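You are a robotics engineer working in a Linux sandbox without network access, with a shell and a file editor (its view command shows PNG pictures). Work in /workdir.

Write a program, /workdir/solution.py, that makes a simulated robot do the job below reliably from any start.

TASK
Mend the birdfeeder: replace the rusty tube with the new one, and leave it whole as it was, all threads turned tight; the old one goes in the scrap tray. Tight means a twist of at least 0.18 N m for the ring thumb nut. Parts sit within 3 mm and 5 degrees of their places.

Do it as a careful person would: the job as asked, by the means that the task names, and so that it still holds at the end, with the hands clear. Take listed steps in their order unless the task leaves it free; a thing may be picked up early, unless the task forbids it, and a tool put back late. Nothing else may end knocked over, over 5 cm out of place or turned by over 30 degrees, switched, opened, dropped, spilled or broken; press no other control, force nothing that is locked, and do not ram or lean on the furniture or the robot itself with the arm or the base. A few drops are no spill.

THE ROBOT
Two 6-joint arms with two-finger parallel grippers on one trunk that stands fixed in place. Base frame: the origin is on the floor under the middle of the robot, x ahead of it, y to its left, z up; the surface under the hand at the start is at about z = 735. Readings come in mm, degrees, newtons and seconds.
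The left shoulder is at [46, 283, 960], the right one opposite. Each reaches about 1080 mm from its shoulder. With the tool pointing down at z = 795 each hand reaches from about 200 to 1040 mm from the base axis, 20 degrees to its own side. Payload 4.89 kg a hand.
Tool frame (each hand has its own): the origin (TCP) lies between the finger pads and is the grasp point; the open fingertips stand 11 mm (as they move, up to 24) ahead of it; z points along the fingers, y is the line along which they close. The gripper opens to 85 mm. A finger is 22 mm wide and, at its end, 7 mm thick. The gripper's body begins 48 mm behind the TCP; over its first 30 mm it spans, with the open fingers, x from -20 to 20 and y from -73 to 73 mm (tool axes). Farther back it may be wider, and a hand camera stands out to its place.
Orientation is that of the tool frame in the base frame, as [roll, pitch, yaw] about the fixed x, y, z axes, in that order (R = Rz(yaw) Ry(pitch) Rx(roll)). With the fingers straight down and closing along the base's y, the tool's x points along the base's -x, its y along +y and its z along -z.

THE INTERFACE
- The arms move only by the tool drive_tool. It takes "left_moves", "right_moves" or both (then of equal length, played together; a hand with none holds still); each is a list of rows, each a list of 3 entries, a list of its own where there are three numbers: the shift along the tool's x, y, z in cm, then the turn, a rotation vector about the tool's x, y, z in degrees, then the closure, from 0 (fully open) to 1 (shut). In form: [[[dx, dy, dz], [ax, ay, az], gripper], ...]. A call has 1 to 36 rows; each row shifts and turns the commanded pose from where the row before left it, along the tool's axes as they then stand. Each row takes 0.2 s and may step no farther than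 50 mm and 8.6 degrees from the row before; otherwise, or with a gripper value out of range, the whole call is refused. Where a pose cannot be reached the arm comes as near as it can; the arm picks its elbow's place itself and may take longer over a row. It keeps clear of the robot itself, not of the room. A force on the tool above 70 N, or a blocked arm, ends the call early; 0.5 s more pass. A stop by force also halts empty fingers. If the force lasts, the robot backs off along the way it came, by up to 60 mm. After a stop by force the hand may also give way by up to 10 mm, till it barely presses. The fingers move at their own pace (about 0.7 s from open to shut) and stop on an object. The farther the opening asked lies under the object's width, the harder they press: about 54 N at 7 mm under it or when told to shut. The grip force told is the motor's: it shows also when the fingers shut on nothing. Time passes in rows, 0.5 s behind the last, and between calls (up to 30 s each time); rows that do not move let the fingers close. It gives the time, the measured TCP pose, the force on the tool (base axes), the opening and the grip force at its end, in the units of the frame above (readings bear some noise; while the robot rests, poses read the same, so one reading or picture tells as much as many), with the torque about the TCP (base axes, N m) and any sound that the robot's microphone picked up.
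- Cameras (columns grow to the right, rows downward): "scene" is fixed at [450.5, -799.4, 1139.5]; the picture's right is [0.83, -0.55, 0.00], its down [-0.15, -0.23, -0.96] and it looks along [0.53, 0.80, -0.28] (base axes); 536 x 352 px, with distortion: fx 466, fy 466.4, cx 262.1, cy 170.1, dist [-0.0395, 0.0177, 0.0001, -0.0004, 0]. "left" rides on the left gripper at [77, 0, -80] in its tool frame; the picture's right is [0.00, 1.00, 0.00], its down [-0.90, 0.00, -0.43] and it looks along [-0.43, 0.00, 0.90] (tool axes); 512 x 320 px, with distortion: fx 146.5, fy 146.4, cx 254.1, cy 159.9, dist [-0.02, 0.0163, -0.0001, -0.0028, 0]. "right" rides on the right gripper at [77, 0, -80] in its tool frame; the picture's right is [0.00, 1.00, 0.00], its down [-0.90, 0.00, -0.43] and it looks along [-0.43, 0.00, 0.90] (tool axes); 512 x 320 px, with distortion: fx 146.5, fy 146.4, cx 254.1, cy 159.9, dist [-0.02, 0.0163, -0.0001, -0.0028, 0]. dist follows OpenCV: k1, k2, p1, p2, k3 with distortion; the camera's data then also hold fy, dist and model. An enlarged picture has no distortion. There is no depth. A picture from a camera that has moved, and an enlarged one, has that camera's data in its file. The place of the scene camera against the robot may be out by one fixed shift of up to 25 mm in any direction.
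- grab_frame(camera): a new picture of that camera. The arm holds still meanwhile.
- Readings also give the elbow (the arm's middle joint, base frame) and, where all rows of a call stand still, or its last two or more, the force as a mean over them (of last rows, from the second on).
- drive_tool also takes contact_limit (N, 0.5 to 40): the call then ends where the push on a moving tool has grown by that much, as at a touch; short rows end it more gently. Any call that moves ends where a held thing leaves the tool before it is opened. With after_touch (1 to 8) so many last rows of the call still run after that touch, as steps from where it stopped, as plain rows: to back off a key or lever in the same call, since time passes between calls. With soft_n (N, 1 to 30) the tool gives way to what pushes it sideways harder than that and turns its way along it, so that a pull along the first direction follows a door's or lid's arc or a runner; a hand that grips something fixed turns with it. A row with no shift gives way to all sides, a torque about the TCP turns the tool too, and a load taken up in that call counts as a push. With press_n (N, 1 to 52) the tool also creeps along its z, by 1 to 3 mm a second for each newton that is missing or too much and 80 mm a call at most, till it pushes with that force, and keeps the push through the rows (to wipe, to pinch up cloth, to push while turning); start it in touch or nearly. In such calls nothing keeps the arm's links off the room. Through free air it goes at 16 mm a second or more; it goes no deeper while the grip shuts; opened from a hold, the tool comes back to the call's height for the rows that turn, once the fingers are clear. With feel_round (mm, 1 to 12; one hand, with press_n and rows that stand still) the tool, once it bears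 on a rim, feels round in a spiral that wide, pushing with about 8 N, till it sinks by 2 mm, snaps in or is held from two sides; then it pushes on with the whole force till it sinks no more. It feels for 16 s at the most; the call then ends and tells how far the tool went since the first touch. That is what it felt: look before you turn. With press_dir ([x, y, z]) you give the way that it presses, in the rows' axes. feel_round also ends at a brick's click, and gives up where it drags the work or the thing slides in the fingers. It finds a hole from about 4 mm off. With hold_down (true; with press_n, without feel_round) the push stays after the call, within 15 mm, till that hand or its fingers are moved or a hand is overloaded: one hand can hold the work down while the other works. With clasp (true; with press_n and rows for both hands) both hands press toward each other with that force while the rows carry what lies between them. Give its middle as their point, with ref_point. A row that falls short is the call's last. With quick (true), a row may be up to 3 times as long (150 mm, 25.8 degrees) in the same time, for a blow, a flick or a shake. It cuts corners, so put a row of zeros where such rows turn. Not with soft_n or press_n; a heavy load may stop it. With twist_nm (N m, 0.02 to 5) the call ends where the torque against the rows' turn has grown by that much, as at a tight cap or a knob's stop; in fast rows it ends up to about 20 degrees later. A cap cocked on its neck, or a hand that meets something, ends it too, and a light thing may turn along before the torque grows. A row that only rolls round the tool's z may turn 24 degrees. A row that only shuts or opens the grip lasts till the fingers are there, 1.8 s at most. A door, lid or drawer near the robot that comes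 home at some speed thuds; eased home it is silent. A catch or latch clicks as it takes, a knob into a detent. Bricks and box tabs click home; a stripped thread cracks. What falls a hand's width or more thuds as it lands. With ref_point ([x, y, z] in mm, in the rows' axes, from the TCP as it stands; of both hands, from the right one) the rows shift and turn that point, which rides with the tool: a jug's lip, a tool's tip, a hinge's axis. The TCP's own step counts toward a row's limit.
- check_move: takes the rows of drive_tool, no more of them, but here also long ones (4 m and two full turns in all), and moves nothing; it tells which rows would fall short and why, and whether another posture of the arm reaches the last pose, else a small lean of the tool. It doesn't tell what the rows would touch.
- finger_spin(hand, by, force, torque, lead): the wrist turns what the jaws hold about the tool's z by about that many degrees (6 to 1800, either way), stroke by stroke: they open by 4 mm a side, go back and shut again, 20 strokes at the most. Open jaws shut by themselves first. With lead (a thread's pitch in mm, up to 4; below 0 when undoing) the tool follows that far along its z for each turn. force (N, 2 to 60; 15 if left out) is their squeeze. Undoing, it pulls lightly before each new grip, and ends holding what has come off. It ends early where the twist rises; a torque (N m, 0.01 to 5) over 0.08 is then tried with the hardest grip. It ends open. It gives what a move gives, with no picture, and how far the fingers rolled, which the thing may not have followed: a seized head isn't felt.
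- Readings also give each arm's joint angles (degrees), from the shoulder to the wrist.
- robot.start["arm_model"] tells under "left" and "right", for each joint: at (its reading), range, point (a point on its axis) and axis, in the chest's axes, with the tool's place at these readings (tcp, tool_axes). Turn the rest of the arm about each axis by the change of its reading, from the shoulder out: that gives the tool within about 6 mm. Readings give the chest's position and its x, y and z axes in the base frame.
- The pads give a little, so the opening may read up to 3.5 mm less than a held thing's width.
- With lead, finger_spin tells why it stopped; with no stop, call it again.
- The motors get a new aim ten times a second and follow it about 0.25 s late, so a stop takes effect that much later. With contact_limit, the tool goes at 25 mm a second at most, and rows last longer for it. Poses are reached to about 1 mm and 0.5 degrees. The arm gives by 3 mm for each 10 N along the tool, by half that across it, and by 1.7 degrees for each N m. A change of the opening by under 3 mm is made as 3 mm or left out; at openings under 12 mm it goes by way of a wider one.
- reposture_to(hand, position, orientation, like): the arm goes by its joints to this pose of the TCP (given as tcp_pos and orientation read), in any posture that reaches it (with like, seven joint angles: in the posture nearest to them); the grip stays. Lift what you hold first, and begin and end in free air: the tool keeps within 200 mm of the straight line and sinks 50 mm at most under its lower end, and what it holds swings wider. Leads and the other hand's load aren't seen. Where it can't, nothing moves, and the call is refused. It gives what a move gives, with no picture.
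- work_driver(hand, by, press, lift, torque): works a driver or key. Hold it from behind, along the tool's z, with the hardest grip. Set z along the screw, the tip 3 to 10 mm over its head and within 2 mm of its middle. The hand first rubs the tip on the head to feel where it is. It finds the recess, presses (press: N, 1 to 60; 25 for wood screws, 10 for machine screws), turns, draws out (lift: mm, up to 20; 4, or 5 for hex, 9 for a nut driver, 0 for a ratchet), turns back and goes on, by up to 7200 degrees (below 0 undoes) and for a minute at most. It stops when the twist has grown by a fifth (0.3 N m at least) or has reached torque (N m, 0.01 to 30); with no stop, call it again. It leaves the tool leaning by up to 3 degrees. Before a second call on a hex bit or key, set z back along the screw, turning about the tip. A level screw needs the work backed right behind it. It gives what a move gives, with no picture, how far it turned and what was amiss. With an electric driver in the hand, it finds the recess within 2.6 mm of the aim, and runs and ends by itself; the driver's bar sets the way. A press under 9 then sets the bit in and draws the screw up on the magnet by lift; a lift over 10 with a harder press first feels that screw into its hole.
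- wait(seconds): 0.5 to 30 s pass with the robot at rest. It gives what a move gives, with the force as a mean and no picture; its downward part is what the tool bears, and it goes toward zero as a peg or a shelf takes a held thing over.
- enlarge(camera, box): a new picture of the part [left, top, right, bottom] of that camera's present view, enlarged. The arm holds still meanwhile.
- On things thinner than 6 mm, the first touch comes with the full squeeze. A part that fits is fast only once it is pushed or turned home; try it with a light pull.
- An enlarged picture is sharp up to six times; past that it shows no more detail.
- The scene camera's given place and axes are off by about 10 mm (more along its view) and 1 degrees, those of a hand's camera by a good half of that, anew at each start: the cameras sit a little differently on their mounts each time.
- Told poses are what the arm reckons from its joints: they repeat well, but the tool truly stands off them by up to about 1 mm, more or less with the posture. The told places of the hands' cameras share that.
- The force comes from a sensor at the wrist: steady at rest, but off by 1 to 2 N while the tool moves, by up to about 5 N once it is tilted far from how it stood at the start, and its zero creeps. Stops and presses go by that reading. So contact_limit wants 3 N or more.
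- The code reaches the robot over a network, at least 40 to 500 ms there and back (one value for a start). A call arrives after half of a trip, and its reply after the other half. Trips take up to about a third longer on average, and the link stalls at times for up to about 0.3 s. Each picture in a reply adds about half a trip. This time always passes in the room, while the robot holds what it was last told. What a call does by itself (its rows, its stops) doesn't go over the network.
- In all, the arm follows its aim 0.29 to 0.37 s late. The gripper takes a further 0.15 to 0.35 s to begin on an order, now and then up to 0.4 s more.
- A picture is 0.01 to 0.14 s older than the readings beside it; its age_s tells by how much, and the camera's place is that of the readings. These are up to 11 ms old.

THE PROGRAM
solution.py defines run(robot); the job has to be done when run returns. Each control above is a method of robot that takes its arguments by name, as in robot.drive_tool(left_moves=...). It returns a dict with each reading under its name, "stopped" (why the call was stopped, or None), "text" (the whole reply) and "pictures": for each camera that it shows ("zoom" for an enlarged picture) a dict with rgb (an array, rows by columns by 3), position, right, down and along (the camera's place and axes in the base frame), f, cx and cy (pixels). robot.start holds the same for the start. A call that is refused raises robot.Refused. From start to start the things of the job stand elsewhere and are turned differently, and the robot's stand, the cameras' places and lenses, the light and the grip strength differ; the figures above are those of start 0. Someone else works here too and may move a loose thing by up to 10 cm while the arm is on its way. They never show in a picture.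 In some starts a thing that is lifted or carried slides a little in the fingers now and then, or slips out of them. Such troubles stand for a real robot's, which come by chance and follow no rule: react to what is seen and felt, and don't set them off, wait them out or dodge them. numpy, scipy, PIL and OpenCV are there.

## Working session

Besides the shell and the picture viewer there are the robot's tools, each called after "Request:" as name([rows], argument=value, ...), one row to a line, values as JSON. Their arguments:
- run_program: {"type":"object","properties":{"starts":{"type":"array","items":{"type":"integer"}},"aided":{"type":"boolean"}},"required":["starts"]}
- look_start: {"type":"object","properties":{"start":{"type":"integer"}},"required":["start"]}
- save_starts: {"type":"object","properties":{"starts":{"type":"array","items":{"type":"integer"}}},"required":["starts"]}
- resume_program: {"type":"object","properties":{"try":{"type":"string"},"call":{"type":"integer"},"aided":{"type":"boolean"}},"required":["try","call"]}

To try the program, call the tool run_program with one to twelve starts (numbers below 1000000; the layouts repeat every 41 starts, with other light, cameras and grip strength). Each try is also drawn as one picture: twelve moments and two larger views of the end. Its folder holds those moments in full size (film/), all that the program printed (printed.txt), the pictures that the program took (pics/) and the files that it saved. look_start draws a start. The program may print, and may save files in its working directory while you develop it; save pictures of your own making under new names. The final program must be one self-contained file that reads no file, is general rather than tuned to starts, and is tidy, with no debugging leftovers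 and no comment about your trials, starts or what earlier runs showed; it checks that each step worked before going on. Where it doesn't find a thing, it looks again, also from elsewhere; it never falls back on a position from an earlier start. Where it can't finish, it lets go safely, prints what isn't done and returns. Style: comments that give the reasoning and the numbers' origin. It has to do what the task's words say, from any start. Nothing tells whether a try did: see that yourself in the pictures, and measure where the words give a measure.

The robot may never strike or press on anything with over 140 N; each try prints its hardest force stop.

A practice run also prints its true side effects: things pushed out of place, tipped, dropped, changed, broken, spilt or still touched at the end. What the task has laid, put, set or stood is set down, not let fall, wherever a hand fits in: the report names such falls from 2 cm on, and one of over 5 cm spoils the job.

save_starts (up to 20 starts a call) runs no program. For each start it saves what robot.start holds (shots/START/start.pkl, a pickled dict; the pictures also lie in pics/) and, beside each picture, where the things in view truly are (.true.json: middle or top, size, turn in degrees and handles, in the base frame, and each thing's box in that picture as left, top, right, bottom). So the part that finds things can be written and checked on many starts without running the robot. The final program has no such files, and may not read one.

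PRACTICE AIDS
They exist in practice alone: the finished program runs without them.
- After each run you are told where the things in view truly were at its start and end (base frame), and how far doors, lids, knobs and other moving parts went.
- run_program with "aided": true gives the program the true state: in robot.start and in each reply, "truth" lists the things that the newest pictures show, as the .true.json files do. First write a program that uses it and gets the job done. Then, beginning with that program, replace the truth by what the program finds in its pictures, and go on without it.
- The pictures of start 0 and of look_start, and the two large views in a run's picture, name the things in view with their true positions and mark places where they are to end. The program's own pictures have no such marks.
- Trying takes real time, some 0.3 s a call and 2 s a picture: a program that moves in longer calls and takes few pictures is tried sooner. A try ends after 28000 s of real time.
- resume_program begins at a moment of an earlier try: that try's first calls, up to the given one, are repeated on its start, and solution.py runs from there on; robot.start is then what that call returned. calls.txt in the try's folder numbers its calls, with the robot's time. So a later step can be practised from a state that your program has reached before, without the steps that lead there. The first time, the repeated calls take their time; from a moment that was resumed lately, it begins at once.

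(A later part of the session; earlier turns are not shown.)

```bash
cd /workdir && sed -n 1,430p src/d_job.py
```

```text
# --------------------------------------------------------------------------- the job

DOWN = np.diag([-1.0, 1.0, -1.0])   # the tool's axes when it points down a part's axis
# Middles of overlapping pictures that cover the table, those in front of the robot first.
SWEEP = [on_table(p) for p in ((520, 200), (780, 200), (780, -200), (520, -200), (780, 0),
                               (780, 420), (520, 420), (1000, 200), (1000, -200), (650, -420))]
HIGH = 310.0    # at this height the fingers clear the tallest thing, the 265 mm leaflet
SLANT = 22      # lean for looking at a tube; from straight above its hoops hide each other
SURE = 0.65     # share of an outline on edges that makes a fit sure; wrong shapes get under half
TIGHT = 0.28    # the twist of 0.18 that is asked for, and half as much again to be sure


@dataclass
class Grasp:
    arm: Arm
    part: Pose      # where the part is (a reversible one perhaps counted from its other end)
    tool: Pose
    width: float
    opening: float
    final: bool     # whether the part can go to its goal in this grip


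def grips(thing, pose, askew):
    """Ways to take a thing, as (cost, part pose, tool pose, width): those in which it can go on
    the rod or, if askew, all pinches from all sides, to bring it to free table and stand it up."""
    holds, leans, bites = [(0, thing.grip, 0, thing.width)], thing.leans, (thing.bite,)
    if askew:
        holds = {(side * y, z, side * slant, width)
                 for y, z, slant, width in thing.holds for side in (1, -1)}
        leans, bites = range(-175, 180, 10), (8, 3)
    floor = pose(thing.points)[:, 2].min()
    for end, (y, z, slant, width), yaw, lean in itertools.product(
            thing.ends(pose)[:1 + thing.reversible], sorted(holds), range(0, 360, 15), leans):
        frame = end @ Pose(0 * Z, turn(yaw * Z)) @ Pose((0, y, z), turn(slant * X))
        axes = frame.R @ turn(-lean * Y) @ DOWN
        if angle(axes[:, 2], -Z) > STEEPEST:
            continue
        # To set the part down the tool may lean 55 degrees, or 35 with the camera under it.
        # The tilt that is left then is the cost, more so if it takes yet another grip.
        tilt = max(0, angle(axes[:, 2], -end.z) - (35 if axes[:, 0] @ end.z < -0.3 else 55))
        cost = (tilt / 10 + 3 * (tilt > 0.7 * thing.tipping) if askew
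                else abs(lean - leans[0]) / 20)
        for bite in bites:
            tool = Pose(frame.p - (fingertip(width) - bite) * axes[:, 2], axes)
            tips = tool(hand_corners(width, width + 10)[[0, 6]])[..., 2].min()
            lift = max(0, floor + 1.8 - tips)  # keep the fingertips off what the part lies on
            tool = tool.shifted(lift * Z)
            if (lift < 7 and bite + lift * axes[2, 2] > 2
                    and clearance(tool, width + 3, roomy(width), end(thing.points)) > 0):
                yield (cost + 3 * abs(axes[2, 1]) + (lift + bites[0] - bite) / 10, end, tool, width)


class Job:
    def __init__(self, robot):
        self.arms = [Arm(robot, "left"), Arm(robot, "right")]
        self.busy = None                        # the arm that is out over the table
        self.where = {}                         # poses of the things that are not in a hand
        self.stacked = [OLD_TUBE, *WHOLE[1:]]   # what sits on the rod, from the bottom up
        self.tight = False                      # whether the nut has been tightened anew
        self.free = np.zeros(GRID.shape[:2], bool)  # cells seen to be bare table
        self.balked = []                        # tool poses at which the fingers met something
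        self.moving = None                      # the thing whose move is not finished

    # ---- what is where

    def obstacles(self, but=None):
        points = [pose(DISH_SURFACE if thing is DISH else thing.points[::2])
                  for thing, pose in self.where.items() if thing is not but]
        if ROOF in self.stacked and but is not ROOF:
            points.append(self.where[DISH](UNDER_ROOF))
        return np.concatenate(points)

    def alike(self, thing):
        """Pieces of the other known things that have much the same colour."""
        colours = {"gold": ("gold", "rust"), "rust": ("orange",)}.get(thing.colour, (thing.colour,))
        known = dict(self.where)
        known.update({arm.load.thing: arm.carried for arm in self.arms if arm.load})
        return [piece for other, pose in known.items()
                if other is not thing and other.colour in colours for piece in other.at(pose)]

    def seat_of(self, thing):
        return Pose(self.where[DISH].p + Z * thing.seat)

    def off_rod(self, pose):
        return norm((pose.p - self.where[DISH].p)[:2])

    def strays(self):
        """Parts that lie loose in the dish or on its rim."""
        return [thing for thing in (OLD_TUBE, *WHOLE)
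                if thing in self.where and thing not in self.stacked
                and self.off_rod(self.where[thing].shifted(self.where[thing].R @ thing.middle))
                < DISH.radius]

    # ---- getting about

    def use(self, arm):
        if self.busy not in (None, arm):
            self.retire()
        self.busy = arm

    def retire(self):
        if self.busy:
            self.travel(self.busy, self.busy.home)
        self.busy = None

    def aloft(self, arm, tool):
        """The pose, raised till hand and load are 11 mm over the rod, or over the nut on it."""
        top = NUT.seat + NUT.height if NUT in self.stacked else ROD_TOP
        return tool.shifted(Z * max(0, TABLE + top + 11 - arm.lowest(tool)))

    def rise(self, arm):
        above = self.aloft(arm, arm.aim)
        if above.p[2] - arm.aim.p[2] > 2:
            arm.move(above, 15 if arm.load else 35)

    def travel(self, arm, target):
        """Go straight up, then across at a safe height to the target or a place over it."""
        self.use(arm)
        self.rise(arm)
        target = arm.within_reach(self.aloft(arm, target))
        arm.glide([self.aloft(arm, pose) for pose in arm.path(target)])

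    def arm_for(self, point):
        return max(self.arms, key=lambda arm: arm.reach(arm.facing(point + 200 * Z, -Z))
                   + 60 * (arm is self.busy))

    def hover(self, arm, point, height, lean=0, side=0, roll=0):
        """Point the tool at a place from a height over it, leaning outward more if reach asks
        it. Returns whether there is such a pose."""
        outward, sideways = arm.plane(point, -Z)
        for lean in range(lean, 56, 3):
            z = turn(side * outward) @ turn(-lean * sideways) @ -Z
            tool = arm.facing(point + height * z / z[2], z, roll)
            if arm.reach(tool) > 15 and not arm.cramped(tool):
                self.travel(arm, tool)
                return True
        return False

    # ---- finding things

    def survey(self):
        """Map the bare table, and find the feeder and the tray."""
        for arm in self.arms:
            arm.move(arm.home)
            self.map_table(arm.look(on_table(arm.home.p), math.inf))
        found = {}
        for count, place in enumerate(SWEEP):
            if count >= 4 and len(found) == 2:
                break
            view = self.scan(place)
            for thing in (FEEDER, TRAY) if view else ():
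                for point in sightings(view, thing, [], False):
                    pose, match = fit([view], shifted_guesses(thing, Pose(point), 20), [])
                    # The cameras are not calibrated yet, so half a match will do.
                    if match > found.get(thing, (None, SURE / 2))[1]:
                        found[thing] = pose, match
        if len(found) < 2:
            raise Trouble("the feeder or the scrap tray is nowhere to be seen")
        self.where[TRAY] = found[TRAY][0]
        self.set_dish(found[FEEDER][0])

    def map_table(self, view):
        """Note the bare table in a view. A wall may stand where it ends, so the arms stay 20 mm
        inside its width."""
        self.free |= sample(view.masks["table"], view.project(GRID)) > 0.5
        width = GRID[0, self.free.sum(0) * CELL > 80, 1]
        for arm in self.arms:
            arm.room = np.max(width * arm.outer - 20, initial=arm.room)

    def scan(self, place):
        """A wide picture of a place, taken from over everything on the table."""
        arm = self.arm_for(place)
        if not self.hover(arm, place, HIGH):
            return None
        view = arm.look(place, 200)
        self.map_table(view)
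        return view

    def set_dish(self, pose):
        shift = pose.p - self.where.get(DISH, pose).p
        self.where[DISH] = pose
        for thing in self.stacked:
            self.where[thing] = (self.where[thing].shifted(shift) if thing in self.where
                                 else self.seat_of(thing))

    def calibrate(self, arm):
        """Find how the camera really sits on the hand (it may be out by several mm), from the
        rims of dish and roof seen with the wrist rolled and leant in different ways."""
        views, outlines = [], []
        for lean, roll in ((38, 0), (22, 85), (10, 150), (10, -150), (22, -85), (22, 0)):
            middle = self.where[DISH].p + 60 * Z
            if self.hover(arm, middle, 185, lean, roll=roll):
                view = arm.look(middle, 125)
                guess = Guess(FEEDER, self.where[DISH], (9, 9, 9, 0, 0, 0))
                _, x = fit_area([view], [guess], [])
                views.append(view)
                outlines.append(Outline(view, FEEDER.at(guess(x)), view.masks["green"],
                                        view.masks["table"], 6))
        spread = np.array([5, 5, 8, 0.6, 0.6, 0.6, 20, 20])  # of the mount, as stated; of the dish

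        def feeder(x):
            for view in views:
                view.remount(x[:6])
            return self.where[DISH].shifted([*x[6:], 0])

        def misfit(x):
            pieces = FEEDER.at(feeder(x))
            return np.concatenate([outline.misfit(pieces) for outline in outlines] + [x / spread])

        x = np.zeros(8)
        for loss in ("soft_l1", "cauchy", "cauchy"):
            x = least_squares(misfit, x, loss=loss, x_scale=spread).x
            pieces = FEEDER.at(feeder(x))
            outlines = [Outline(view, pieces, view.masks["green"], view.masks["table"], 4)
                        for view in views]
        # A good fit has some 90 edge points a picture, a fifth of a pixel off.
        if (abs(misfit(x)) < 1).sum() < 300:
            return False
        arm.mount = x[:6]
        self.set_dish(feeder(x))
        return True

    def see_dish(self, arm):
        """Measure where the dish, and so the rod, stands now; it is not fixed to the table."""
        for radius, spread in ((110, 4), (200, 40)):
            view = arm.look(self.where[DISH].p + 60 * Z, radius)
            pose, match = fit([view], shifted_guesses(DISH, self.where[DISH], spread),
                              self.alike(DISH))
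            if match > SURE / 2:  # the roof may hide half of the rim
                self.set_dish(pose)
                return view
        raise Setback("the dish is not seen where it stood")

    def see(self, arm, thing, spread):
        """Measure a loose thing anew near its last place. Returns whether it is there. A close
        look only confirms an earlier one and shows every flaw, so less is asked of it."""
        pose = self.where[thing]
        view = arm.look(pose(thing.middle), 1.2 * thing.size + 2 * spread)
        pose, match = fit([view], shifted_guesses(thing, pose, spread), self.alike(thing))
        if match > self.needed(thing, pose) * (0.7 if spread < 10 else 1):
            self.where[thing] = pose
            return True
        return False

    def crowded(self, thing, pose):
        """Whether a thing is in or at the dish or the tray."""
        return any(norm((pose.p - self.where[other].p)[:2]) < other.radius + thing.size
                   for other in (DISH, TRAY) if other is not thing)

    def needed(self, thing, pose):
        """The match to ask of a fit: less where dish or tray hide the thing. The roof is too big
        to be hidden, and the dish's own edges make a false one match by up to 0.4."""
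        if self.crowded(thing, pose) and thing not in self.stacked:
            return SURE * (0.7 if thing is ROOF else 0.5)
        return SURE * (0.8 if thing.mesh else 1)

    def find(self, thing, near):
        """Search for a thing, beginning near a place; a weak match counts only if no better one
        turns up. Returns whether it was found."""
        self.forget(thing)
        best, most, seen = None, 0, []
        for point in self.places(thing, near):
            if any(norm(point - other) < 25 for other in seen):
                continue
            seen.append(point)
            pose, match = self.examine(thing, point)
            if match > max(most, self.needed(thing, pose)):
                best, most = pose, match
                if most > min(SURE, 1.5 * self.needed(thing, pose)):
                    break
        if best is None:
            return False
        seat = self.seat_of(thing)
        if norm(best.p - seat.p) < 4 and best.tilt < 6:
            best = Pose(seat.p, aligning(best.z, Z) @ best.R)
            self.stacked.append(thing)
        self.where[thing] = best
        return True

    def places(self, thing, near):
        """Where to look closely: at the feeder if the thing was lost over it (the hand stops up
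        to 100 mm after a slip), then wherever a scan of the table shows the thing's colour."""
        rod = self.where[DISH].p
        if norm((near - rod)[:2]) < 100 + 2 * thing.radius:
            yield rod
        flanks = [rod + (60, 170, 0), rod + (60, -170, 0)]  # these show what the feeder hides
        ground = DISH.at(self.where[DISH]) + TRAY.at(self.where[TRAY])
        known = self.alike(thing) + [piece for other, pose in self.where.items()
                                     if other not in (DISH, TRAY) for piece in other.at(pose)]
        for place in [on_table(near)] + sorted(SWEEP + flanks, key=lambda p: norm(p - near)):
            view = self.scan(place)
            if view:
                yield from sightings(view, thing, known, view.cover(ground) > 0)

    def examine(self, thing, point):
        """Look at a place from four sides. Returns how the thing would lie there, and the match."""
        arm, views, alike = self.arm_for(point), [], self.alike(thing)
        off_rod = self.off_rod(Pose(point))
        if off_rod < 1:  # the whole feeder; upright, the thing would be on its seat
            foot, span = self.seat_of(thing), np.array([75, 75, ROD_TOP + 25])
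        else:
            foot = Pose(on_table(point, DISH_FLOOR * (off_rod < DISH.radius)))
            span = np.array([15, 15, 25]) + thing.size * np.array([0.5, 0.5, 1])
        middle = on_table(point, span[2] / 2)
        # The wrist is rolled so that the camera's own offset adds to the slant.
        for lean, side, roll in ((10, -25, 70), (32, 0, 0), (10, 25, -70),
                                 (SLANT, 0, -30) if thing.mesh else (0, 0, -140)):
            if self.hover(arm, middle, HIGH - span[2] / 2, lean, side, roll):
                views.append(arm.look(middle, span[0] + thing.size + 15))
        if len(views) < 2:
            return foot, 0
        pose, match = fit(views, shifted_guesses(thing, foot, 10), alike)
        if thing is ROOF and off_rod < DISH.radius:
            pose, match = better((pose, match), fit_propped(views, self.where[DISH]))
        if match < 1.3 * SURE * (0.8 if thing.mesh else 1):
            pose, match = better((pose, match),
                                 fit_fallen(views, thing, on_table(point), span, alike))
        if thing.reversible:
            pose = min(thing.ends(pose), key=lambda end: end.tilt)
        # Depth is good to 4 mm. Away from dish and tray nothing lies higher than on the roof.
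        height = pose(thing.points)[:, 2].min() - TABLE
        if height < -4 or height > 18 and not self.crowded(thing, pose):
            return pose, 0
        return pose.shifted(-Z * height * (height < 4)), match

    def see_load(self, arm):
        """Measure how the part sits in the fingers: it can slide along and turn in the pads."""
        load, tool = arm.load, arm.pose
        thing, alike = load.thing, self.alike(arm.load.thing)
        view = arm.look(arm.carried(thing.middle), 1.2 * thing.size + 10)
        slid = fit([view], [Guess(thing, arm.carried, (4, 0.7, 4, 0, 0, 0), tool.R)], alike)
        turned = fit([view], [Guess(thing, arm.carried, (5, 0.7, 5, 0, 10, 0), tool.R)], alike)
        # A turn that moves the outline by less than 1.5 mm cannot be told from none.
        shows = math.radians(angle(slid[0].z, turned[0].z)) * thing.size > 1.5
        pose, match = better(slid, turned) if shows else slid
        if match > SURE / 2:
            load.pose = tool.inverse() @ pose

    # ---- taking

    def plan_grasp(self, thing, goal):
        """The handiest grasp of either arm, if there is any; best one that serves for the goal."""
        obstacles, best, least = self.obstacles(but=thing), None, math.inf
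        for askew in (False, True):
            if least < 5:
                break
            ways = sorted(grips(thing, self.where[thing], askew), key=lambda way: way[0])
            for arm in self.arms:
                spare = self.reach_for(arm, thing, goal)
                final = spare > 0 and not askew
                basis = 5 * (not final) + np.clip(1 - spare / 60, 0, 1)
                for cost, part, tool, width in ways:
                    cost += basis + 0.3 * (arm is not self.busy) + self.misgivings(tool)
                    for extra, opening in ((0, roomy(width)), (0.7, width + 10)):  # if it is tight
                        if cost + extra < least:
                            total = cost + extra + arm.awkwardness(tool, width, opening, obstacles)
                            if total < least:
                                best, least = Grasp(arm, part, tool, width, opening, final), total
        return best

    def misgivings(self, tool):
        """Cost of a pose like one that failed, or with the wrist out where the leaflet stands."""
        behind = tool(-242 * Z)[0] - self.where[DISH].p[0] - DISH.radius
        return max(0, behind / 15) + 2 * sum(
            norm(tool.p - other.p) < 20 and abs(tool.R[:, 1] @ other.R[:, 1]) > 0.9
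            for other in self.balked)

    @staticmethod
    def reach_for(arm, thing, point):
        """Reach to spare with the part held over the rod's height at a point."""
        z = turn(-thing.leans[0] * arm.plane(point, -Z)[1]) @ -Z
        return arm.reach(arm.facing(on_table(point, ROD_TOP + thing.grip) - 16 * z, z))

    def take(self, thing, grasp):
        """Grip a thing and lift it. It is measured from on high, from just over it and from
        between the fingers, since it may be moved meanwhile. Returns whether it is held."""
        arm, hold = grasp.arm, grasp.part.inverse() @ grasp.tool
        self.where[thing] = grasp.part
        behind = grasp.tool.inverse()(grasp.part(thing.points))[:, 2].min()
        back = Pose(Z * (behind - fingertip(grasp.opening) - 10))  # fingertips 10 mm short of it
        arm.opening = grasp.opening

        def unmoved(spread, slack):
            before = self.where[thing]
            if thing in self.stacked:
                self.see_dish(arm)
            if (thing is NUT or thing not in self.stacked) and not self.see(arm, thing, spread):
                raise Setback(f"the {thing.name} is not where it was")
            now = self.where[thing]
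            return norm(now.p - before.p) < slack and norm(turn_of(now.R @ before.R.T)) < 3 * slack

        self.travel(arm, grasp.tool @ back)
        if not unmoved(15, 8):
            return False
        arm.move(self.where[thing] @ hold @ back)
        if not unmoved(6, 4):
            return False
        arm.settle(self.where[thing] @ hold @ back)
        if arm.probe(arm.path(self.where[thing] @ hold, 5), 6):
            self.balked.append(self.where[thing] @ hold)
            raise Setback(f"the fingers met something on their way to the {thing.name}")
        if thing not in self.stacked and not unmoved(4, 2.5):
            self.withdraw(arm)
            return False
        if not arm.close(grasp.width):
            arm.open(grasp.opening)
            self.balked.append(arm.pose)
            raise Setback(f"the fingers missed the {thing.name}")
        # Closing centres the part between the pads and lays it flat against them.
        held = arm.pose.inverse() @ self.where[thing]
        held = held.turned(aligning(held.R @ hold.R[:, 1], Y), held(hold.p))
        self.pick(arm, thing, held.shifted(Y * (hold.inverse().p[1] - held.p[1])))
        if thing is NUT and self.on_rod(arm):
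            self.unscrew(arm)
        elif not grasp.final and not self.on_rod(arm):  # it may lie under the dish's rim
            arm.probe(arm.path(arm.aim @ Pose(-25 * Z), 5), 6)
        self.rise(arm)
        return True

    def roll_roof(self):
        """An upturned roof rests on knob and edge, and can only be taken where the edge is raised.
        If no hand gets there, a fingertip presses it down on another side, so that it rolls round
        the point where its axis meets the table. Returns whether there was a way to do so."""
        lying = self.where[ROOF]
        pivot = lying.p - lying.z * (lying.p[2] - TABLE) / lying.z[2]
        for heading in (60, -60, 120, -120):
            self.where[ROOF] = lying.turned(turn(heading * Z), pivot)
            point = pivot - 30 * unit(self.where[ROOF].z * (1, 1, 0))
```

```bash
cd /workdir && sed -n 430,850p src/d_job.py
```

```text
            point = pivot - 30 * unit(self.where[ROOF].z * (1, 1, 0))
            arm = self.arm_for(point)
            tool = arm.facing(point + 40 * Z, -Z)  # fingertips 16 mm up; the roof stops them first
            if (arm.awkwardness(tool, 12, 12, self.obstacles(but=ROOF)) < math.inf
                    and self.plan_grasp(ROOF, point)):
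                self.use(arm)
                self.moving, arm.opening = ROOF, 12
                self.travel(arm, tool)
                arm.move(tool.shifted(55 * Z))
                arm.probe(arm.path(tool, 3))
                return True
        self.where[ROOF] = lying
        return False

    def pick(self, arm, thing, held):
        arm.load = Load(thing, held, arm.opening)
        self.forget(thing)

    def forget(self, thing):
        self.where.pop(thing, None)
        if thing in self.stacked:
            self.stacked.remove(thing)

    def on_rod(self, arm):
        """Whether the rod is in the load."""
        return self.off_rod(arm.carried) < 6 and arm.carried.p[2] < TABLE + ROD_TOP + 1

    def withdraw(self, arm):
        """Draw the open fingers back off whatever is between them."""
        if self.aloft(arm, arm.aim).p[2] > arm.aim.p[2]:
            arm.move(arm.aim @ Pose(-45 * Z), 20)

    # ---- setting down

    def plan_release(self, arm, point, tilts=(0,), roll=0.0):
        """The best tool pose that has the load stand on a point, or lean by one of the tilts."""
        load, obstacles = arm.load, self.obstacles()
        choices = []
        for yaw in range(0, 360, 10):
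            upright = Pose(point, turn(yaw * Z)) @ load.pose.inverse()
            for tilt in tilts:
                righting = turn_of(aligning(upright.z, -Z))
                tool = upright.turned(turn(tilt * righting / max(norm(righting), 1e-6)), point)
                tool = tool.shifted(Z * (point[2] - arm.lowest(tool)))
                cost = arm.awkwardness(tool, load.width, roomy(load.width), obstacles, roll)
                drop = (tool @ load.pose)(load.thing.points)[:, 2].min() - point[2]
                choices.append((cost + tilt / 10 + drop / 3, tool))
        cost, tool = min(choices, key=lambda choice: choice[0])
        return tool if cost < math.inf else None

    def free_spots(self, thing, arms):
        """Places of bare table with room for a thing and the fingers, the handiest first."""
        free = ~grown(~grown(self.free, 3), 3)
        room = cv2.distanceTransform(free.astype(np.uint8), cv2.DIST_L2, 5) * CELL
        for other, pose in self.where.items():
            away = np.linalg.norm((GRID - pose.p)[..., :2], axis=-1)
            room = np.minimum(room, away - other.radius)
        dish = self.where[DISH].p
        # Near the feeder and on the robot's side of it, with 55 mm to spare where that can be.
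        cost = (np.linalg.norm(GRID - dish + 60 * X, axis=-1)
                + 10 * np.maximum(0, thing.size + 55 - room))
        cost[room < thing.size + 15] = np.inf
        for index in np.argsort(cost[::3, ::3], axis=None)[:400]:
            cell = np.unravel_index(index, cost[::3, ::3].shape)
            spot = GRID[::3, ::3][cell]
            tools = [(arm, arm.facing(spot + 200 * Z, -Z)) for arm in arms]
            if cost[::3, ::3][cell] < np.inf and all(arm.reach(tool) > 40 and not arm.cramped(tool)
                                                     for arm, tool in tools):
                yield spot

    def park(self, arm, for_both=False):
        """Stand the load on free table."""
        thing = arm.load.thing
        for _ in range(4):
            spot = next(self.free_spots(thing, self.arms if for_both else [arm]), None)
            if spot is None:
                break
            if self.set_down(arm, spot):
                return
            self.free &= np.linalg.norm(GRID - spot, axis=-1) > thing.size + 20
        raise Trouble(f"there is no free place for the {thing.name}")

    def set_down(self, arm, point):
        """Lower the load onto a point till it is felt to stand, let go and look at it. Returns
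        False, still holding it, if something is in the way."""
        thing = arm.load.thing
        # It settles on its foot from a tilt short of tipping; else it is laid down as it comes.
        tilts = (*np.arange(0, 0.85 * thing.tipping, 7), 90, 150)
        tool = self.plan_release(arm, point, tilts)
        if tool is None:
            return False
        self.travel(arm, tool)
        arm.move(tool.shifted(80 * Z))  # over the tallest loose thing, a tube
        self.see_load(arm)
        tool = self.plan_release(arm, point, tilts)
        if tool is None:
            return False
        arm.move(tool.shifted(80 * Z))
        heights = [*np.arange(75, 9, -5.0), *np.arange(8, -12, -2.0)]
        touched = arm.probe([tool.shifted(height * Z) for height in heights])
        slack = 7 + 0.2 * thing.size * (arm.carried.tilt > 5)  # an odd grip is less exact
        if touched and arm.pose.p[2] - tool.p[2] > slack:
            self.see_load(arm)  # the part may only have slid down in the fingers
            if arm.lowest(arm.pose) - point[2] > slack:
                return False
        pose = arm.carried
        if pose.tilt < thing.tipping:
            pose = Pose([*pose.p[:2], point[2]], aligning(pose.z, Z) @ pose.R)
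        self.where[thing] = pose
        arm.release()
        self.withdraw(arm)
        if not self.see(arm, thing, 6):
            raise Setback(f"the {thing.name} does not stand where it was set down")
        return True

    def scrap(self, arm):
        """Stand the old tube in the middle of the tray."""
        tool = self.plan_release(arm, self.where[TRAY].p + TRAY_FLOOR * Z)
        if tool is not None:
            self.travel(arm, tool)
            if not self.see(arm, TRAY, 10) and not self.see(arm, TRAY, 50):
                raise Trouble("the scrap tray is no longer where it stood")
            self.set_down(arm, self.where[TRAY].p + TRAY_FLOOR * Z)

    def scrapped(self):
        if OLD_TUBE not in self.where:
            return False
        x, y, z = self.where[TRAY].inverse()(self.where[OLD_TUBE](OLD_TUBE.middle))
        return abs(x) < 40 and abs(y) < 65 and z < 48

    # ---- building up

    def over_rod(self, arm, height):
        """The tool pose, nearest to the present one, that has the load upright on the rod's
        axis with its foot at a height."""
        part = arm.aim @ arm.load.pose
        part = Pose(self.where[DISH].p + height * Z, aligning(part.z, Z) @ part.R)
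        return part @ arm.load.pose.inverse()

    def centre(self, arm, height):
        """Bring the load onto the rod's axis. Load and dish are measured by the same camera
        from the same pose, so the arm's own errors drop out."""
        for _ in range(3):
            self.see_dish(arm)
            self.see_load(arm)
            target = self.over_rod(arm, height)
            far = norm(target.p - arm.pose.p) > 5 or angle(target.z, arm.pose.z) > 3
            arm.settle(target)
            if not far:
                break

    def lower(self, arm, start, end, slow):
        """Feel down the rod, slowly near the given heights. Returns the foot's height."""
        heights = [start]
        while heights[-1] > end:
            near = any(abs(heights[-1] - height) < 8 for height in slow)
            heights.append(heights[-1] - (1.5 if near else 5))
        arm.probe([self.over_rod(arm, height) for height in heights[1:]])
        return arm.carried.p[2] - TABLE

    def put_on(self, arm):
        """Slide the load down the rod to its seat and let go; keep it if it will not go on."""
        thing, start = arm.load.thing, ROD_TOP + 11
        # The nut meets the thread at the rod's tip, with the wrist wound back for its first turn.
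        seat, roll = (NUT.seat + THREAD, -100) if thing is NUT else (thing.seat, 0)
        tool = self.plan_release(arm, self.where[DISH].p + start * Z, roll=roll)
        for _ in range(3 * (tool is not None)):
            self.travel(arm, tool)
            self.centre(arm, start)
            if thing is not NEW_TUBE:
                height = self.lower(arm, start, seat - 6, (ROD_TOP, seat))
            else:  # the socket leaves 1 mm of play, so measure again just over it
                height = self.lower(arm, start, seat + 20, ())
                if height < seat + 24:
                    self.centre(arm, seat + 16)
                    height = self.lower(arm, seat + 16, seat - 6, (seat + 4,))
            if height > seat + 3:
                arm.follow([arm.aim], press_n=8, feel_round=3.5,
                           press_dir=(arm.pose.R.T @ -Z).tolist())
                height = arm.carried.p[2] - TABLE
            if abs(height - seat) < 3 and (thing is not NUT or self.screw_on(arm)):
                self.seat(arm)
                self.withdraw(arm)
                self.check_seat(arm, thing)
                self.tight = thing is NUT
                return

    def seat(self, arm):
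        """Let go of the load on the rod."""
        thing, part = arm.load.thing, arm.carried
        self.stacked.append(thing)
        self.where[thing] = Pose([*self.where[DISH].p[:2], part.p[2]], aligning(part.z, Z) @ part.R)
        arm.release()

    def check_seat(self, arm, thing):
        """The picture must show the thing on its seat, within the 3 mm that are asked."""
        self.see_dish(arm)
        seat = self.where[thing] = Pose(self.seat_of(thing).p, self.where[thing].R)
        view = arm.look(seat(thing.middle), 1.2 * thing.size + 15)
        guess = Guess(thing, seat, (0.7, 0.7, 4, 0, 0, 10 * (thing is NUT)))
        pose, match = fit([view], [guess], self.alike(thing))
        if match < SURE / 2 or norm(pose.p - seat.p) > 3:
            raise Setback(f"the {thing.name} is not seen on its seat")

    # ---- the thread

    def twist(self, arm, by, rate, **options):
        """Turn the held nut clockwise about its own axis, following the thread's lead. Returns
        why the turn was stopped, if it was."""
        # Centred in the hand, the turn is a pure roll, which may go three times as fast.
        centred = norm(arm.load.pose.p[:2]) < 1 and angle(arm.aim.z, -Z) < 1
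        legs = math.ceil(abs(by) / 65)
        for _ in range(legs):
            # The nut is never quite centred, and a pull of 7 N drags the dish. So before each
            # leg the hand gives way sideways, as far as that pull bends it (0.3 mm a newton).
            pull = np.multiply(arm.reading("wrist_force"), (1, 1, 0))
            start = arm.aim.shifted(0.3 * pull * (norm(pull) > 2))
            axis, pivot = (start.z, start.p) if centred else (-Z, start(arm.load.pose.p))
            angles = np.linspace(0, by / legs, math.ceil(abs(by) / legs / rate) + 1)
            stopped = arm.follow([start.turned(turn(a * axis), pivot)
                                  .shifted(axis * PITCH * a / 360) for a in angles], **options)
            if stopped:
                return stopped
        return None

    @staticmethod
    def threaded(arm):
        """Whether the nut resists a light pull."""
        return arm.probe([arm.aim.shifted(height * Z) for height in (1, 2, 3, 4, 5)])

    def regrip(self, arm, roll):
        """Let go of the ring, roll the wrist by half a turn or none, and take it again, centred."""
        self.seat(arm)
        nut = Pose(self.where[NUT].p, aligning(-arm.pose.z, Z) @ arm.pose.R @ DOWN)
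        self.where[NUT] = nut  # the pads have laid the ring flat, so they tell its heading
        arm.follow([arm.aim @ Pose(0 * Z, turn(share * roll * Z)) for share in (0.5, 1)])
        view = self.see_dish(arm)
        nut, match = fit([view], [Guess(NUT, self.where[NUT], (0, 0, 2, 0, 0, 0))], [])
        if match < SURE / 2:
            raise Setback("the nut is not seen on the rod")
        tool = Pose(nut(Z * (NUT.grip + fingertip(NUT.width) - NUT.bite)),
                    nut.R @ DOWN @ turn(roll * Z))
        arm.settle(tool)
        if not arm.close(NUT.width):
            arm.open(roomy(NUT.width))
            raise Setback("the fingers missed the nut's ring")
        self.pick(arm, NUT, arm.within_reach(tool).inverse() @ nut)

    def unscrew(self, arm):
        self.tight = False
        self.twist(arm, -12, 4)  # break it loose gently, so that the dish stays put
        for _ in range(16):      # twice the half turns that the thread is long
            self.twist(arm, -WRIST_LIMIT - arm.roll_of(arm.aim), 23)
            if not self.threaded(arm):
                return
            self.regrip(arm, 180)
        raise Trouble("the nut does not come off")

    def screw_on(self, arm):
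        """Run the nut down and tighten it. Returns False, with the nut free again, if its thread
        does not take or binds before the nut is down."""
        for stroke in range(16):
            gap = arm.carried.p[2] - TABLE - NUT.seat
            # A twist stop comes late in fast rows, so the last turn is made slowly.
            snug = self.twist(arm, WRIST_LIMIT - arm.roll_of(arm.aim), 6 if gap < 2.5 else 23,
                              twist_nm=0.1)
            if snug and arm.carried.p[2] - TABLE - NUT.seat > 2.5:
                self.unscrew(arm)
                return False
            if stroke == 0 and not self.threaded(arm):
                return False
            # The second tightening is the check: a tight nut resists within 5 degrees.
            if snug and self.tighten(arm, 30) and self.tighten(arm, 5):
                return True
            if arm.roll_of(arm.aim) > 30:
                self.regrip(arm, -180)
        raise Trouble("the nut does not come tight")

    def tighten(self, arm, most):
        """Turn slowly, by so many degrees at most. Returns whether the twist reached TIGHT. The
        stop goes by how much the twist grows, so it starts from a new grip, where there is none."""
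        self.regrip(arm, -180 * (arm.roll_of(arm.aim) > WRIST_LIMIT - most))
        return "torque" in (self.twist(arm, most, 1, twist_nm=TIGHT) or "")

    # ---- the whole

    def prepare(self):
        self.survey()
        # The arm that is better placed for the feeder comes last, and so stays there.
        for arm in sorted(self.arms, key=lambda arm: self.reach_for(arm, NUT, self.where[DISH].p)):
            # A second try starts from where the first has moved the feeder's place to.
            if not (self.calibrate(arm) or self.calibrate(arm)):
                raise Trouble(f"the {arm.side} camera does not show the feeder clearly")
        self.find(NEW_TUBE, self.where[DISH].p + 200 * Y)

    def next_part(self):
        """The part that goes on the rod next; None if something has to come off first."""
        count = len(self.stacked)
        return WHOLE[count] if count < len(WHOLE) and self.stacked == WHOLE[:count] else None

    def to_do(self):
        """Things to move, the most pressing first; a later one only if no hand gets at those."""
        for thing in (OLD_TUBE, *WHOLE):
            if thing in self.where:
                continue
            if thing in (BEAD, NUT) and ROOF in self.stacked:  # the roof may hide it
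                return self.stacked[-1:]
            if not self.find(thing, self.where[DISH].p):
                raise Trouble(f"the {thing.name} is nowhere to be seen")
        if self.strays():  # the parts over them may have to come off to get at them
            return self.strays() + self.stacked[-1:]
        if self.stacked == WHOLE and self.tight:
            return [] if self.scrapped() else [OLD_TUBE]
        if self.next_part() is None:
            return self.stacked[-1:]
        return [self.next_part() if self.scrapped() else OLD_TUBE]

    def bring(self, thing, grasp):
        """Move a thing on: to the tray, onto the rod if its turn has come, or to free table."""
        arm = grasp.arm
        due = thing is self.next_part() and self.scrapped() and self.strays() in ([], [thing])
        if self.take(thing, grasp):
            if grasp.final and thing is OLD_TUBE:
                self.scrap(arm)
            elif grasp.final and due:
                self.put_on(arm)
            if arm.load:  # after a poor grip, where either arm can take it properly
                self.park(arm, for_both=not grasp.final)

    def goal(self, thing):
        if thing is OLD_TUBE:
            return self.where[TRAY].p
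        return self.where[DISH if thing is self.next_part() else thing].p

    def work(self):
        """Move one part at a time till all is as asked. Ten moves do it if nothing goes wrong."""
        for _ in range(45):
            try:
                if self.step():
                    return
            except Setback as setback:
                print(f"Trying again: {setback}.")
        raise Trouble("too many moves went wrong")

    def step(self):
        """Make the next move. Returns whether the job is done."""
        if self.moving:
            self.recover(self.busy, self.moving)
            self.moving = None
        things = self.to_do()
        if not things:
            self.confirm(OLD_TUBE)
            return self.scrapped()
        for thing in things:
            grasp = self.plan_grasp(thing, self.goal(thing))
            if grasp:
                self.use(grasp.arm)
                self.moving = thing
                self.bring(thing, grasp)
                self.moving = None
                return False
        if things[0] is ROOF and self.where[ROOF].tilt > 120 and self.roll_roof():
            return False
        raise Trouble(f"the {things[0].name} lies where no hand gets at it")

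    def confirm(self, thing):
        """Look whether a loose thing is where it was left, and if not, find it."""
        middle = self.where[thing](thing.middle)
        arm = self.arm_for(middle)
        if not (self.hover(arm, middle, HIGH, SLANT * thing.mesh) and self.see(arm, thing, 10)):
            self.find(thing, middle)

    def let_go(self, arm):
        """Empty the hand without letting anything fall, and draw it back."""
        if arm.load and self.on_rod(arm):
            self.seat(arm)
        elif arm.load:
            with contextlib.suppress(Setback):
                self.park(arm)
        self.withdraw(arm)

    def recover(self, arm, thing):
        """After a setback, find the thing again, and the loose parts that it may have hit."""
        self.let_go(arm)
        near = self.where[thing].p if thing in self.where else arm.pose(40 * Z)
        self.find(thing, near)
        places = [near, self.where[thing].p] if thing in self.where else [near]
        for other in WHOLE:
            if other is not thing and other in self.where and other not in self.stacked:
                middle = self.where[other](other.middle)
                if min(norm((middle - place)[:2]) for place in places) < 120:
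                    self.confirm(other)

    def undone(self):
        steps = [f"put on the {thing.name}" for count, thing in enumerate(WHOLE, 1)
                 if self.stacked[:count] != WHOLE[:count]]
        steps += ["tighten the nut"] * (not self.tight)
        return ["scrap the rusty tube"] * (not self.scrapped()) + steps


def run(robot):
    job = Job(robot)
    try:
        job.prepare()
        job.work()
        print("Done: the feeder is whole with its new tube, and the rusty one is in the tray.")
    except (Trouble, robot.Refused) as trouble:
        print(f"Stopped: {trouble}. Not done: {', '.join(job.undone())}.")
    try:
        if job.busy:
            job.let_go(job.busy)
        job.retire()
    except (Trouble, robot.Refused) as trouble:
        print(f"The hands could not be cleared: {trouble}.")
```

```bash
cd /workdir && cat dev.py && cat inj.py && cat mkinj.py && cat build.sh && cat ed.py && cat sm.py && cat lg.sh && cat ex.sh && ls && ls runs* tries* 2>/dev/null | tail -30
```

```text
# ======================= DEV HOOKS (not in the final file)
import pickle as _pk, sys as _sys, traceback as _tb
_LOG=open('log.txt','w');_T={};_N=[0];_F=[0]
import time as _time
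np.set_printoptions(precision=1,suppress=True,linewidth=200)
def _log(*a): print(*a,file=_LOG,flush=True)
_TN={COLLAR:'brass collar',ROOF:'feeder roof',BEAD:'spacer bead',NUT:'ring thumb nut',OLD_TUBE:'rusty tube',NEW_TUBE:'new tube',DISH:'birdfeeder dish',TRAY:'scrap tray',FEEDER:'birdfeeder dish'}
def _who():
    f=_sys._getframe(2);n=[]
    while f:
        k=f.f_code.co_name
        if k not in('follow','glide','run','_run','w','<module>','<lambda>','bring','_fit','_follow','_look','drive_tool','unmoved','<genexpr>','work') and f.f_globals is globals(): n.append(k)
        f=f.f_back
    return '<'.join(n[:3])
class _Spy:
    def __init__(s,r): s.r=r;s.start=r.start;s.Refused=r.Refused
    def drive_tool(s,**k):
        rep=s.r.drive_tool(**k);h='left' if 'left_moves' in k else 'right';g=lambda n:rep[h+'_'+n]
        heard=[l for l in rep['text'].split('\n') if 'heard' in l or 'felt' in l or 'since' in l]
        _log(f"{rep['time_s']:6.1f} {h[0]} {_who():28s} n{len(k[h+'_moves'])}",np.array(g('tcp_pos')),np.array(g('orientation')),'F',np.array(g('wrist_force')),'Mz',g('moment')[2],'w',g('width'),g('gripper_force'),'j',g('joint angles')[6],(rep['stopped'] or '')[11:100],*heard)
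        return rep
    def enlarge(s,**k):
        rep=s.r.enlarge(**k);s.pic=rep['pictures']['zoom']
        for t in rep.get('truth') or []: _T[t['name']]=t
        return rep
_look0=Arm.look
def _look(self,point,radius):
    v=_look0(self,point,radius);_N[0]+=1;v.n=_N[0]
    _pk.dump(dict(pic=self.robot.pic,tint=self.tint,mount=self.mount,p=self.pose.p,R=self.pose.R,w=self.reading('width'),truth=dict(_T),who=_who(),point=point),open(f'v{v.n:03d}.pkl','wb'))
    return v
Arm.look=_look
def _wrap(f):
    def _fit(views,guess,*a):
        _t0=_time.process_time();pose,m=f(views,guess,*a);_F[0]+=1
        _pk.dump(dict(views=[v.n for v in views],thing=guess[0].thing.name,guesses=[(g.pose.p,g.pose.R,g.spread.sum(0),g.axes) for g in guess],alike=[np.float32(x) for x in a[0]],pose=(pose.p,pose.R),m=m,who=_who(),cpu=_time.process_time()-_t0),open(f'f{_F[0]:03d}.pkl','wb'))
        th=(guess[0] if isinstance(guess,list) else guess).thing;t=_T.get(_TN[th]);e=''
        if t:
            c=pose(th.middle)-t['centre']
            e=f"err {c[:2] if th in(DISH,FEEDER,TRAY) else c} true tilt {t['tilt']} yaw {t['yaw']}"
        _log(f"         FIT v{views[0].n}+{len(views)-1} {_who()} {th.name} {pose.p} tilt {pose.tilt:.1f} yaw {math.degrees(math.atan2(pose.R[1,0],pose.R[0,0])):.0f} match {m:.2f}",e,f"#{_F[0]}")
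        return pose,m
    return _fit
fit=_wrap(fit)
_print=print
def print(*a,**k):
    if k: return _print(*a,**k)
    _log('PRINT',*a);_print(*a)
_run0=run
def run(robot):
    try: _run0(_Spy(robot))
    except Exception: _tb.print_exc(file=_LOG);_tb.print_exc(limit=-3)

_INJ={(502, 250, 1095, 545, -128, 1139): [('ROOF', 'set_down', 25.0), ('NUT', 'put_on', -60.0)], (646, 391, 1073, 617, -174, 1068): [('ROOF', 'set_down', 45.0), ('COLLAR', 'put_on', -60.0), ('NUT', 'put_on', -40.0)], (508, 346, 1086, 584, -213, 1075): [('NUT', 'set_down', 50.0), ('OLD_TUBE', 'scrap', 50.0), ('ROOF', 'put_on', -60.0)], (544, 134, 1113, 654, -389, 1060): [('COLLAR', 'set_down', 30.0), ('NEW_TUBE', 'put_on', -20.0), ('BEAD', 'put_on', -50.0)], (631, 428, 1064, 605, -131, 1082): [('NUT', 'set_down', 20.0), ('ROOF', 'set_down', 70.0), ('COLLAR', 'put_on', -15.0)], (478, 292, 1144, 532, -176, 1102): [('COLLAR', 'set_down', 70.0), ('ROOF', 'put_on', -15.0), ('BEAD', 'put_on', -70.0)], (580, 237, 1088, 566, -260, 1156): [('OLD_TUBE', 'scrap', 85.0), ('COLLAR', 'put_on', -45.0), ('NUT', 'put_on', -10.0)]}
_follow0=Arm.follow;_todo=[]
def _follow(self,poses,**o):
    who=_who()
    for c in list(_todo):
        if self.load and self.load.thing is globals()[c[0]] and who.startswith('travel<'+c[1]) and len(poses)>1:
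            _todo.remove(c);a,b=self.aim,poses[-1];L=norm(b.p-a.p);want=min(max((c[2] if c[2]>=0 else L+c[2])/L,.01),1)*len(poses)
            k=int(want);part=poses[:k]
            if k<len(poses):
                q=part[-1] if part else a;part.append(Pose(q.p+(want-k)*(poses[k].p-q.p),poses[k].R))
            _follow0(self,part);_log('PRINT INJECT',c,self.pose.p)
            name=self.load.thing.name;self.release();raise Setback(f"the {name} slipped from the fingers")
    return _follow0(self,poses,**o)
Arm.follow=_follow
_run1=run
def run(robot):
    key=np.array([*robot.start['left_tcp_pos'],*robot.start['right_tcp_pos']])
    for k,v in _INJ.items():
        if abs(key-k).max()<1.2: _todo.extend(v)
    _run1(robot)
# usage: mkinj.py start:THING:phase:mm ...   drop THING once it is mm from where that carry began (negative: from its end)
import sys,pickle
T={}
for a in sys.argv[1:]:
    s,th,ph,mm=a.split(':');st=pickle.load(open(f'shots/{s}/start.pkl','rb'))
    T.setdefault(tuple(round(x) for x in (*st['left_tcp_pos'],*st['right_tcp_pos'])),[]).append((th,ph,float(mm)))
open('inj.py','w').write(f'''
_INJ={T!r}
_follow0=Arm.follow;_todo=[]
def _follow(self,poses,**o):
    who=_who()
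    for c in list(_todo):
        if self.load and self.load.thing is globals()[c[0]] and who.startswith('travel<'+c[1]) and len(poses)>1:
            _todo.remove(c);a,b=self.aim,poses[-1];L=norm(b.p-a.p);want=min(max((c[2] if c[2]>=0 else L+c[2])/L,.01),1)*len(poses)
            k=int(want);part=poses[:k]
            if k<len(poses):
                q=part[-1] if part else a;part.append(Pose(q.p+(want-k)*(poses[k].p-q.p),poses[k].R))
            _follow0(self,part);_log('PRINT INJECT',c,self.pose.p)
            name=self.load.thing.name;self.release();raise Setback(f"the {{name}} slipped from the fingers")
    return _follow0(self,poses,**o)
Arm.follow=_follow
_run1=run
def run(robot):
    key=np.array([*robot.start['left_tcp_pos'],*robot.start['right_tcp_pos']])
    for k,v in _INJ.items():
        if abs(key-k).max()<1.2: _todo.extend(v)
    _run1(robot)
''')
print(len(T))
cd /workdir; cat src/[a-z]_*.py > sol.py; python -m pyflakes sol.py 2>/dev/null
if [ "$1" = final ]; then cp sol.py solution.py; elif [ -n "$1" ]; then cat sol.py "$@" > solution.py; fi
def sub(f,a,b,n=1):
    s=open(f).read(); assert s.count(a)>=1,(f,a); assert n==0 or s.count(a)==n,(f,a,s.count(a)); open(f,'w').write(s.replace(a,b))
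def between(f,a,b,new):
    s=open(f).read(); i=s.index(a); j=s.index(b,i) if b else len(s); open(f,'w').write(s[:i]+new+s[j:])
A,B,C,D=['/workdir/src/'+n for n in('a_head.py','b_vision.py','c_arm.py','d_job.py')]
import sys,glob,re,numpy as np,collections
M=collections.defaultdict(list)
for d in sorted(glob.glob(f'runs/{sys.argv[1]}_start*'),key=lambda d:int(d.split('start')[1])):
    try: L=open(d+'/log.txt').read().split('\n')
    except FileNotFoundError: print(d,'no log');continue
    F=0;ev=[];t=0;tg=[]
    for l in L:
        m=re.match(r'\s*([\d.]+) ([lr]) (\S+)\s+n\d+ \[(.*?)\] \[(.*?)\] F \[(.*?)\] Mz (\S+) w (\S+) (\S+) j (\S+) ?(.*)',l)
        if m:
            t=float(m[1]);f=np.linalg.norm([float(x) for x in m[6].split()]);F=max(F,f)
            if f>15: ev.append(f'{t:.0f} F{f:.0f} {m[3]}')
            if m[3].startswith('put_on'): ev.append(f'{t:.0f} FEEL {m[11][:90]}')
            if 'heard' in m[11]: ev.append(f"{t:.0f} {m[11][m[11].index('heard'):][:30]}")
            if 'blocked' in m[11]: ev.append(f'{t:.0f} BLOCKED')
            if m[3].startswith('twist<tighten'): tg.append(m[10]+('' if 'torque' in m[11] else '!'))
        elif l.startswith('PRINT') and 'Done:' not in l: ev.append(f'{t:.0f} '+l[6:].replace('Trying again: ','')[:110])
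        elif 'Traceback' in l: ev.append('CRASH')
        m=re.match(r'\s*FIT v\S+ (\w+)\S* (.*?) \[.*match (\S+)( err \[(.*?)\])?',l)
        if m and m[1] not in('examine','survey'):
            e=np.linalg.norm([float(x) for x in m[5].split()][:2]) if m[5] else np.nan
            M[m[1],m[2]].append((float(m[3]),e,d.split('start')[1],t))
    print(d.split('_')[1],f'{t:.0f}s','DONE' if any('Done:' in l for l in L) else 'FAIL',f'Fmax {F:.0f}','tight',*tg,'examines',sum('FIT' in l and 'examine' in l for l in L),'|',' ; '.join(ev))
if len(sys.argv)>2:
    for k,v in sorted(M.items()):
        a=np.array([x[:2] for x in v]);i=a[:,0].argmin();j=np.nan_to_num(a[:,1]).argmax()
        print(f'{k[0]:10s} {k[1][-6:]:6s} n{len(v):3d} match p5 {np.percentile(a[:,0],5):.2f} min {a[i,0]:.2f} (s{v[i][2]} {v[i][3]:.0f}) err med {np.nanmedian(a[:,1]):.1f} max {a[j,1]:.1f} (s{v[j][2]} {v[j][3]:.0f})')
# usage: lg.sh run from to
awk -v a=$2 -v b=$3 '{ if ($1+0>0) t=$1+0; if (t>=a && t<=b) print }' runs/$1/log.txt | sed -E 's/ +/ /g; s/\(left hand\)|\(right hand\)//; s/the force on the tool changed.*/TOUCH/; s/true tilt/tt/; s/ring thumb nut/nut/; s/spacer bead/bead/; s/brass collar/collar/; s/\[ /[/g' | cut -c1-190
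# best fit of every examine in a run, with prints
awk '{ if ($1+0>0) t=$1+0; if ($0 ~ /FIT.*examine/ || $1=="PRINT") print t, $0 }' runs/$1/log.txt | sed -E 's/ +/ /g; s/true tilt/tt/; s/fit_fallen<//; s/examine<find\S*//; s/ring thumb nut/nut/; s/spacer bead/bead/; s/brass collar/collar/; s/\[ /[/g; s/Trying again: //' | awk '$2=="PRINT"{if(pk!="")print best; pk=""; print; next} {k=$3; m=0; for(i=1;i<=NF;i++) if($i=="match") m=$(i+1); if(k!=pk&&pk!="")print best; if(k!=pk||m>bm){bm=m;best=$0}; pk=k} END{if(pk!="")print best}' | cut -c1-150
aided1.py
aided2.py
ba.py
build.sh
cal.pkl
cs.py
dd.py
dev.py
ds.py
ed.py
ex.sh
ff.py
fk.py
inj.py
lastv.py
lg.sh
lib0.py
lib1.py
log.txt
mkinj.py
mos.py
ov.py
pics
pm.py
reg.py
rf.py
rl.py
runs
sh.py
shots
shp.py
sm.py
sol.py
solution.py
src
src_v1
src_v2
start0
t.py
t2.py
t3.py
t4.py
tab.py
tv.py
v
vis0.py
vw.py
015_start17
015_start25
015_start3
015_start31
015_start37
015_start5
015_start8
016_start0
016_start13
016_start17
016_start2
016_start31
016_start37
016_start4
016_start5
016_start6
016_start7
016_start8
016_start9
017_start1
017_start13
017_start2
018_start1
018_start10
018_start11
018_start12
018_start2
018_start3
018_start5
018_start7
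```

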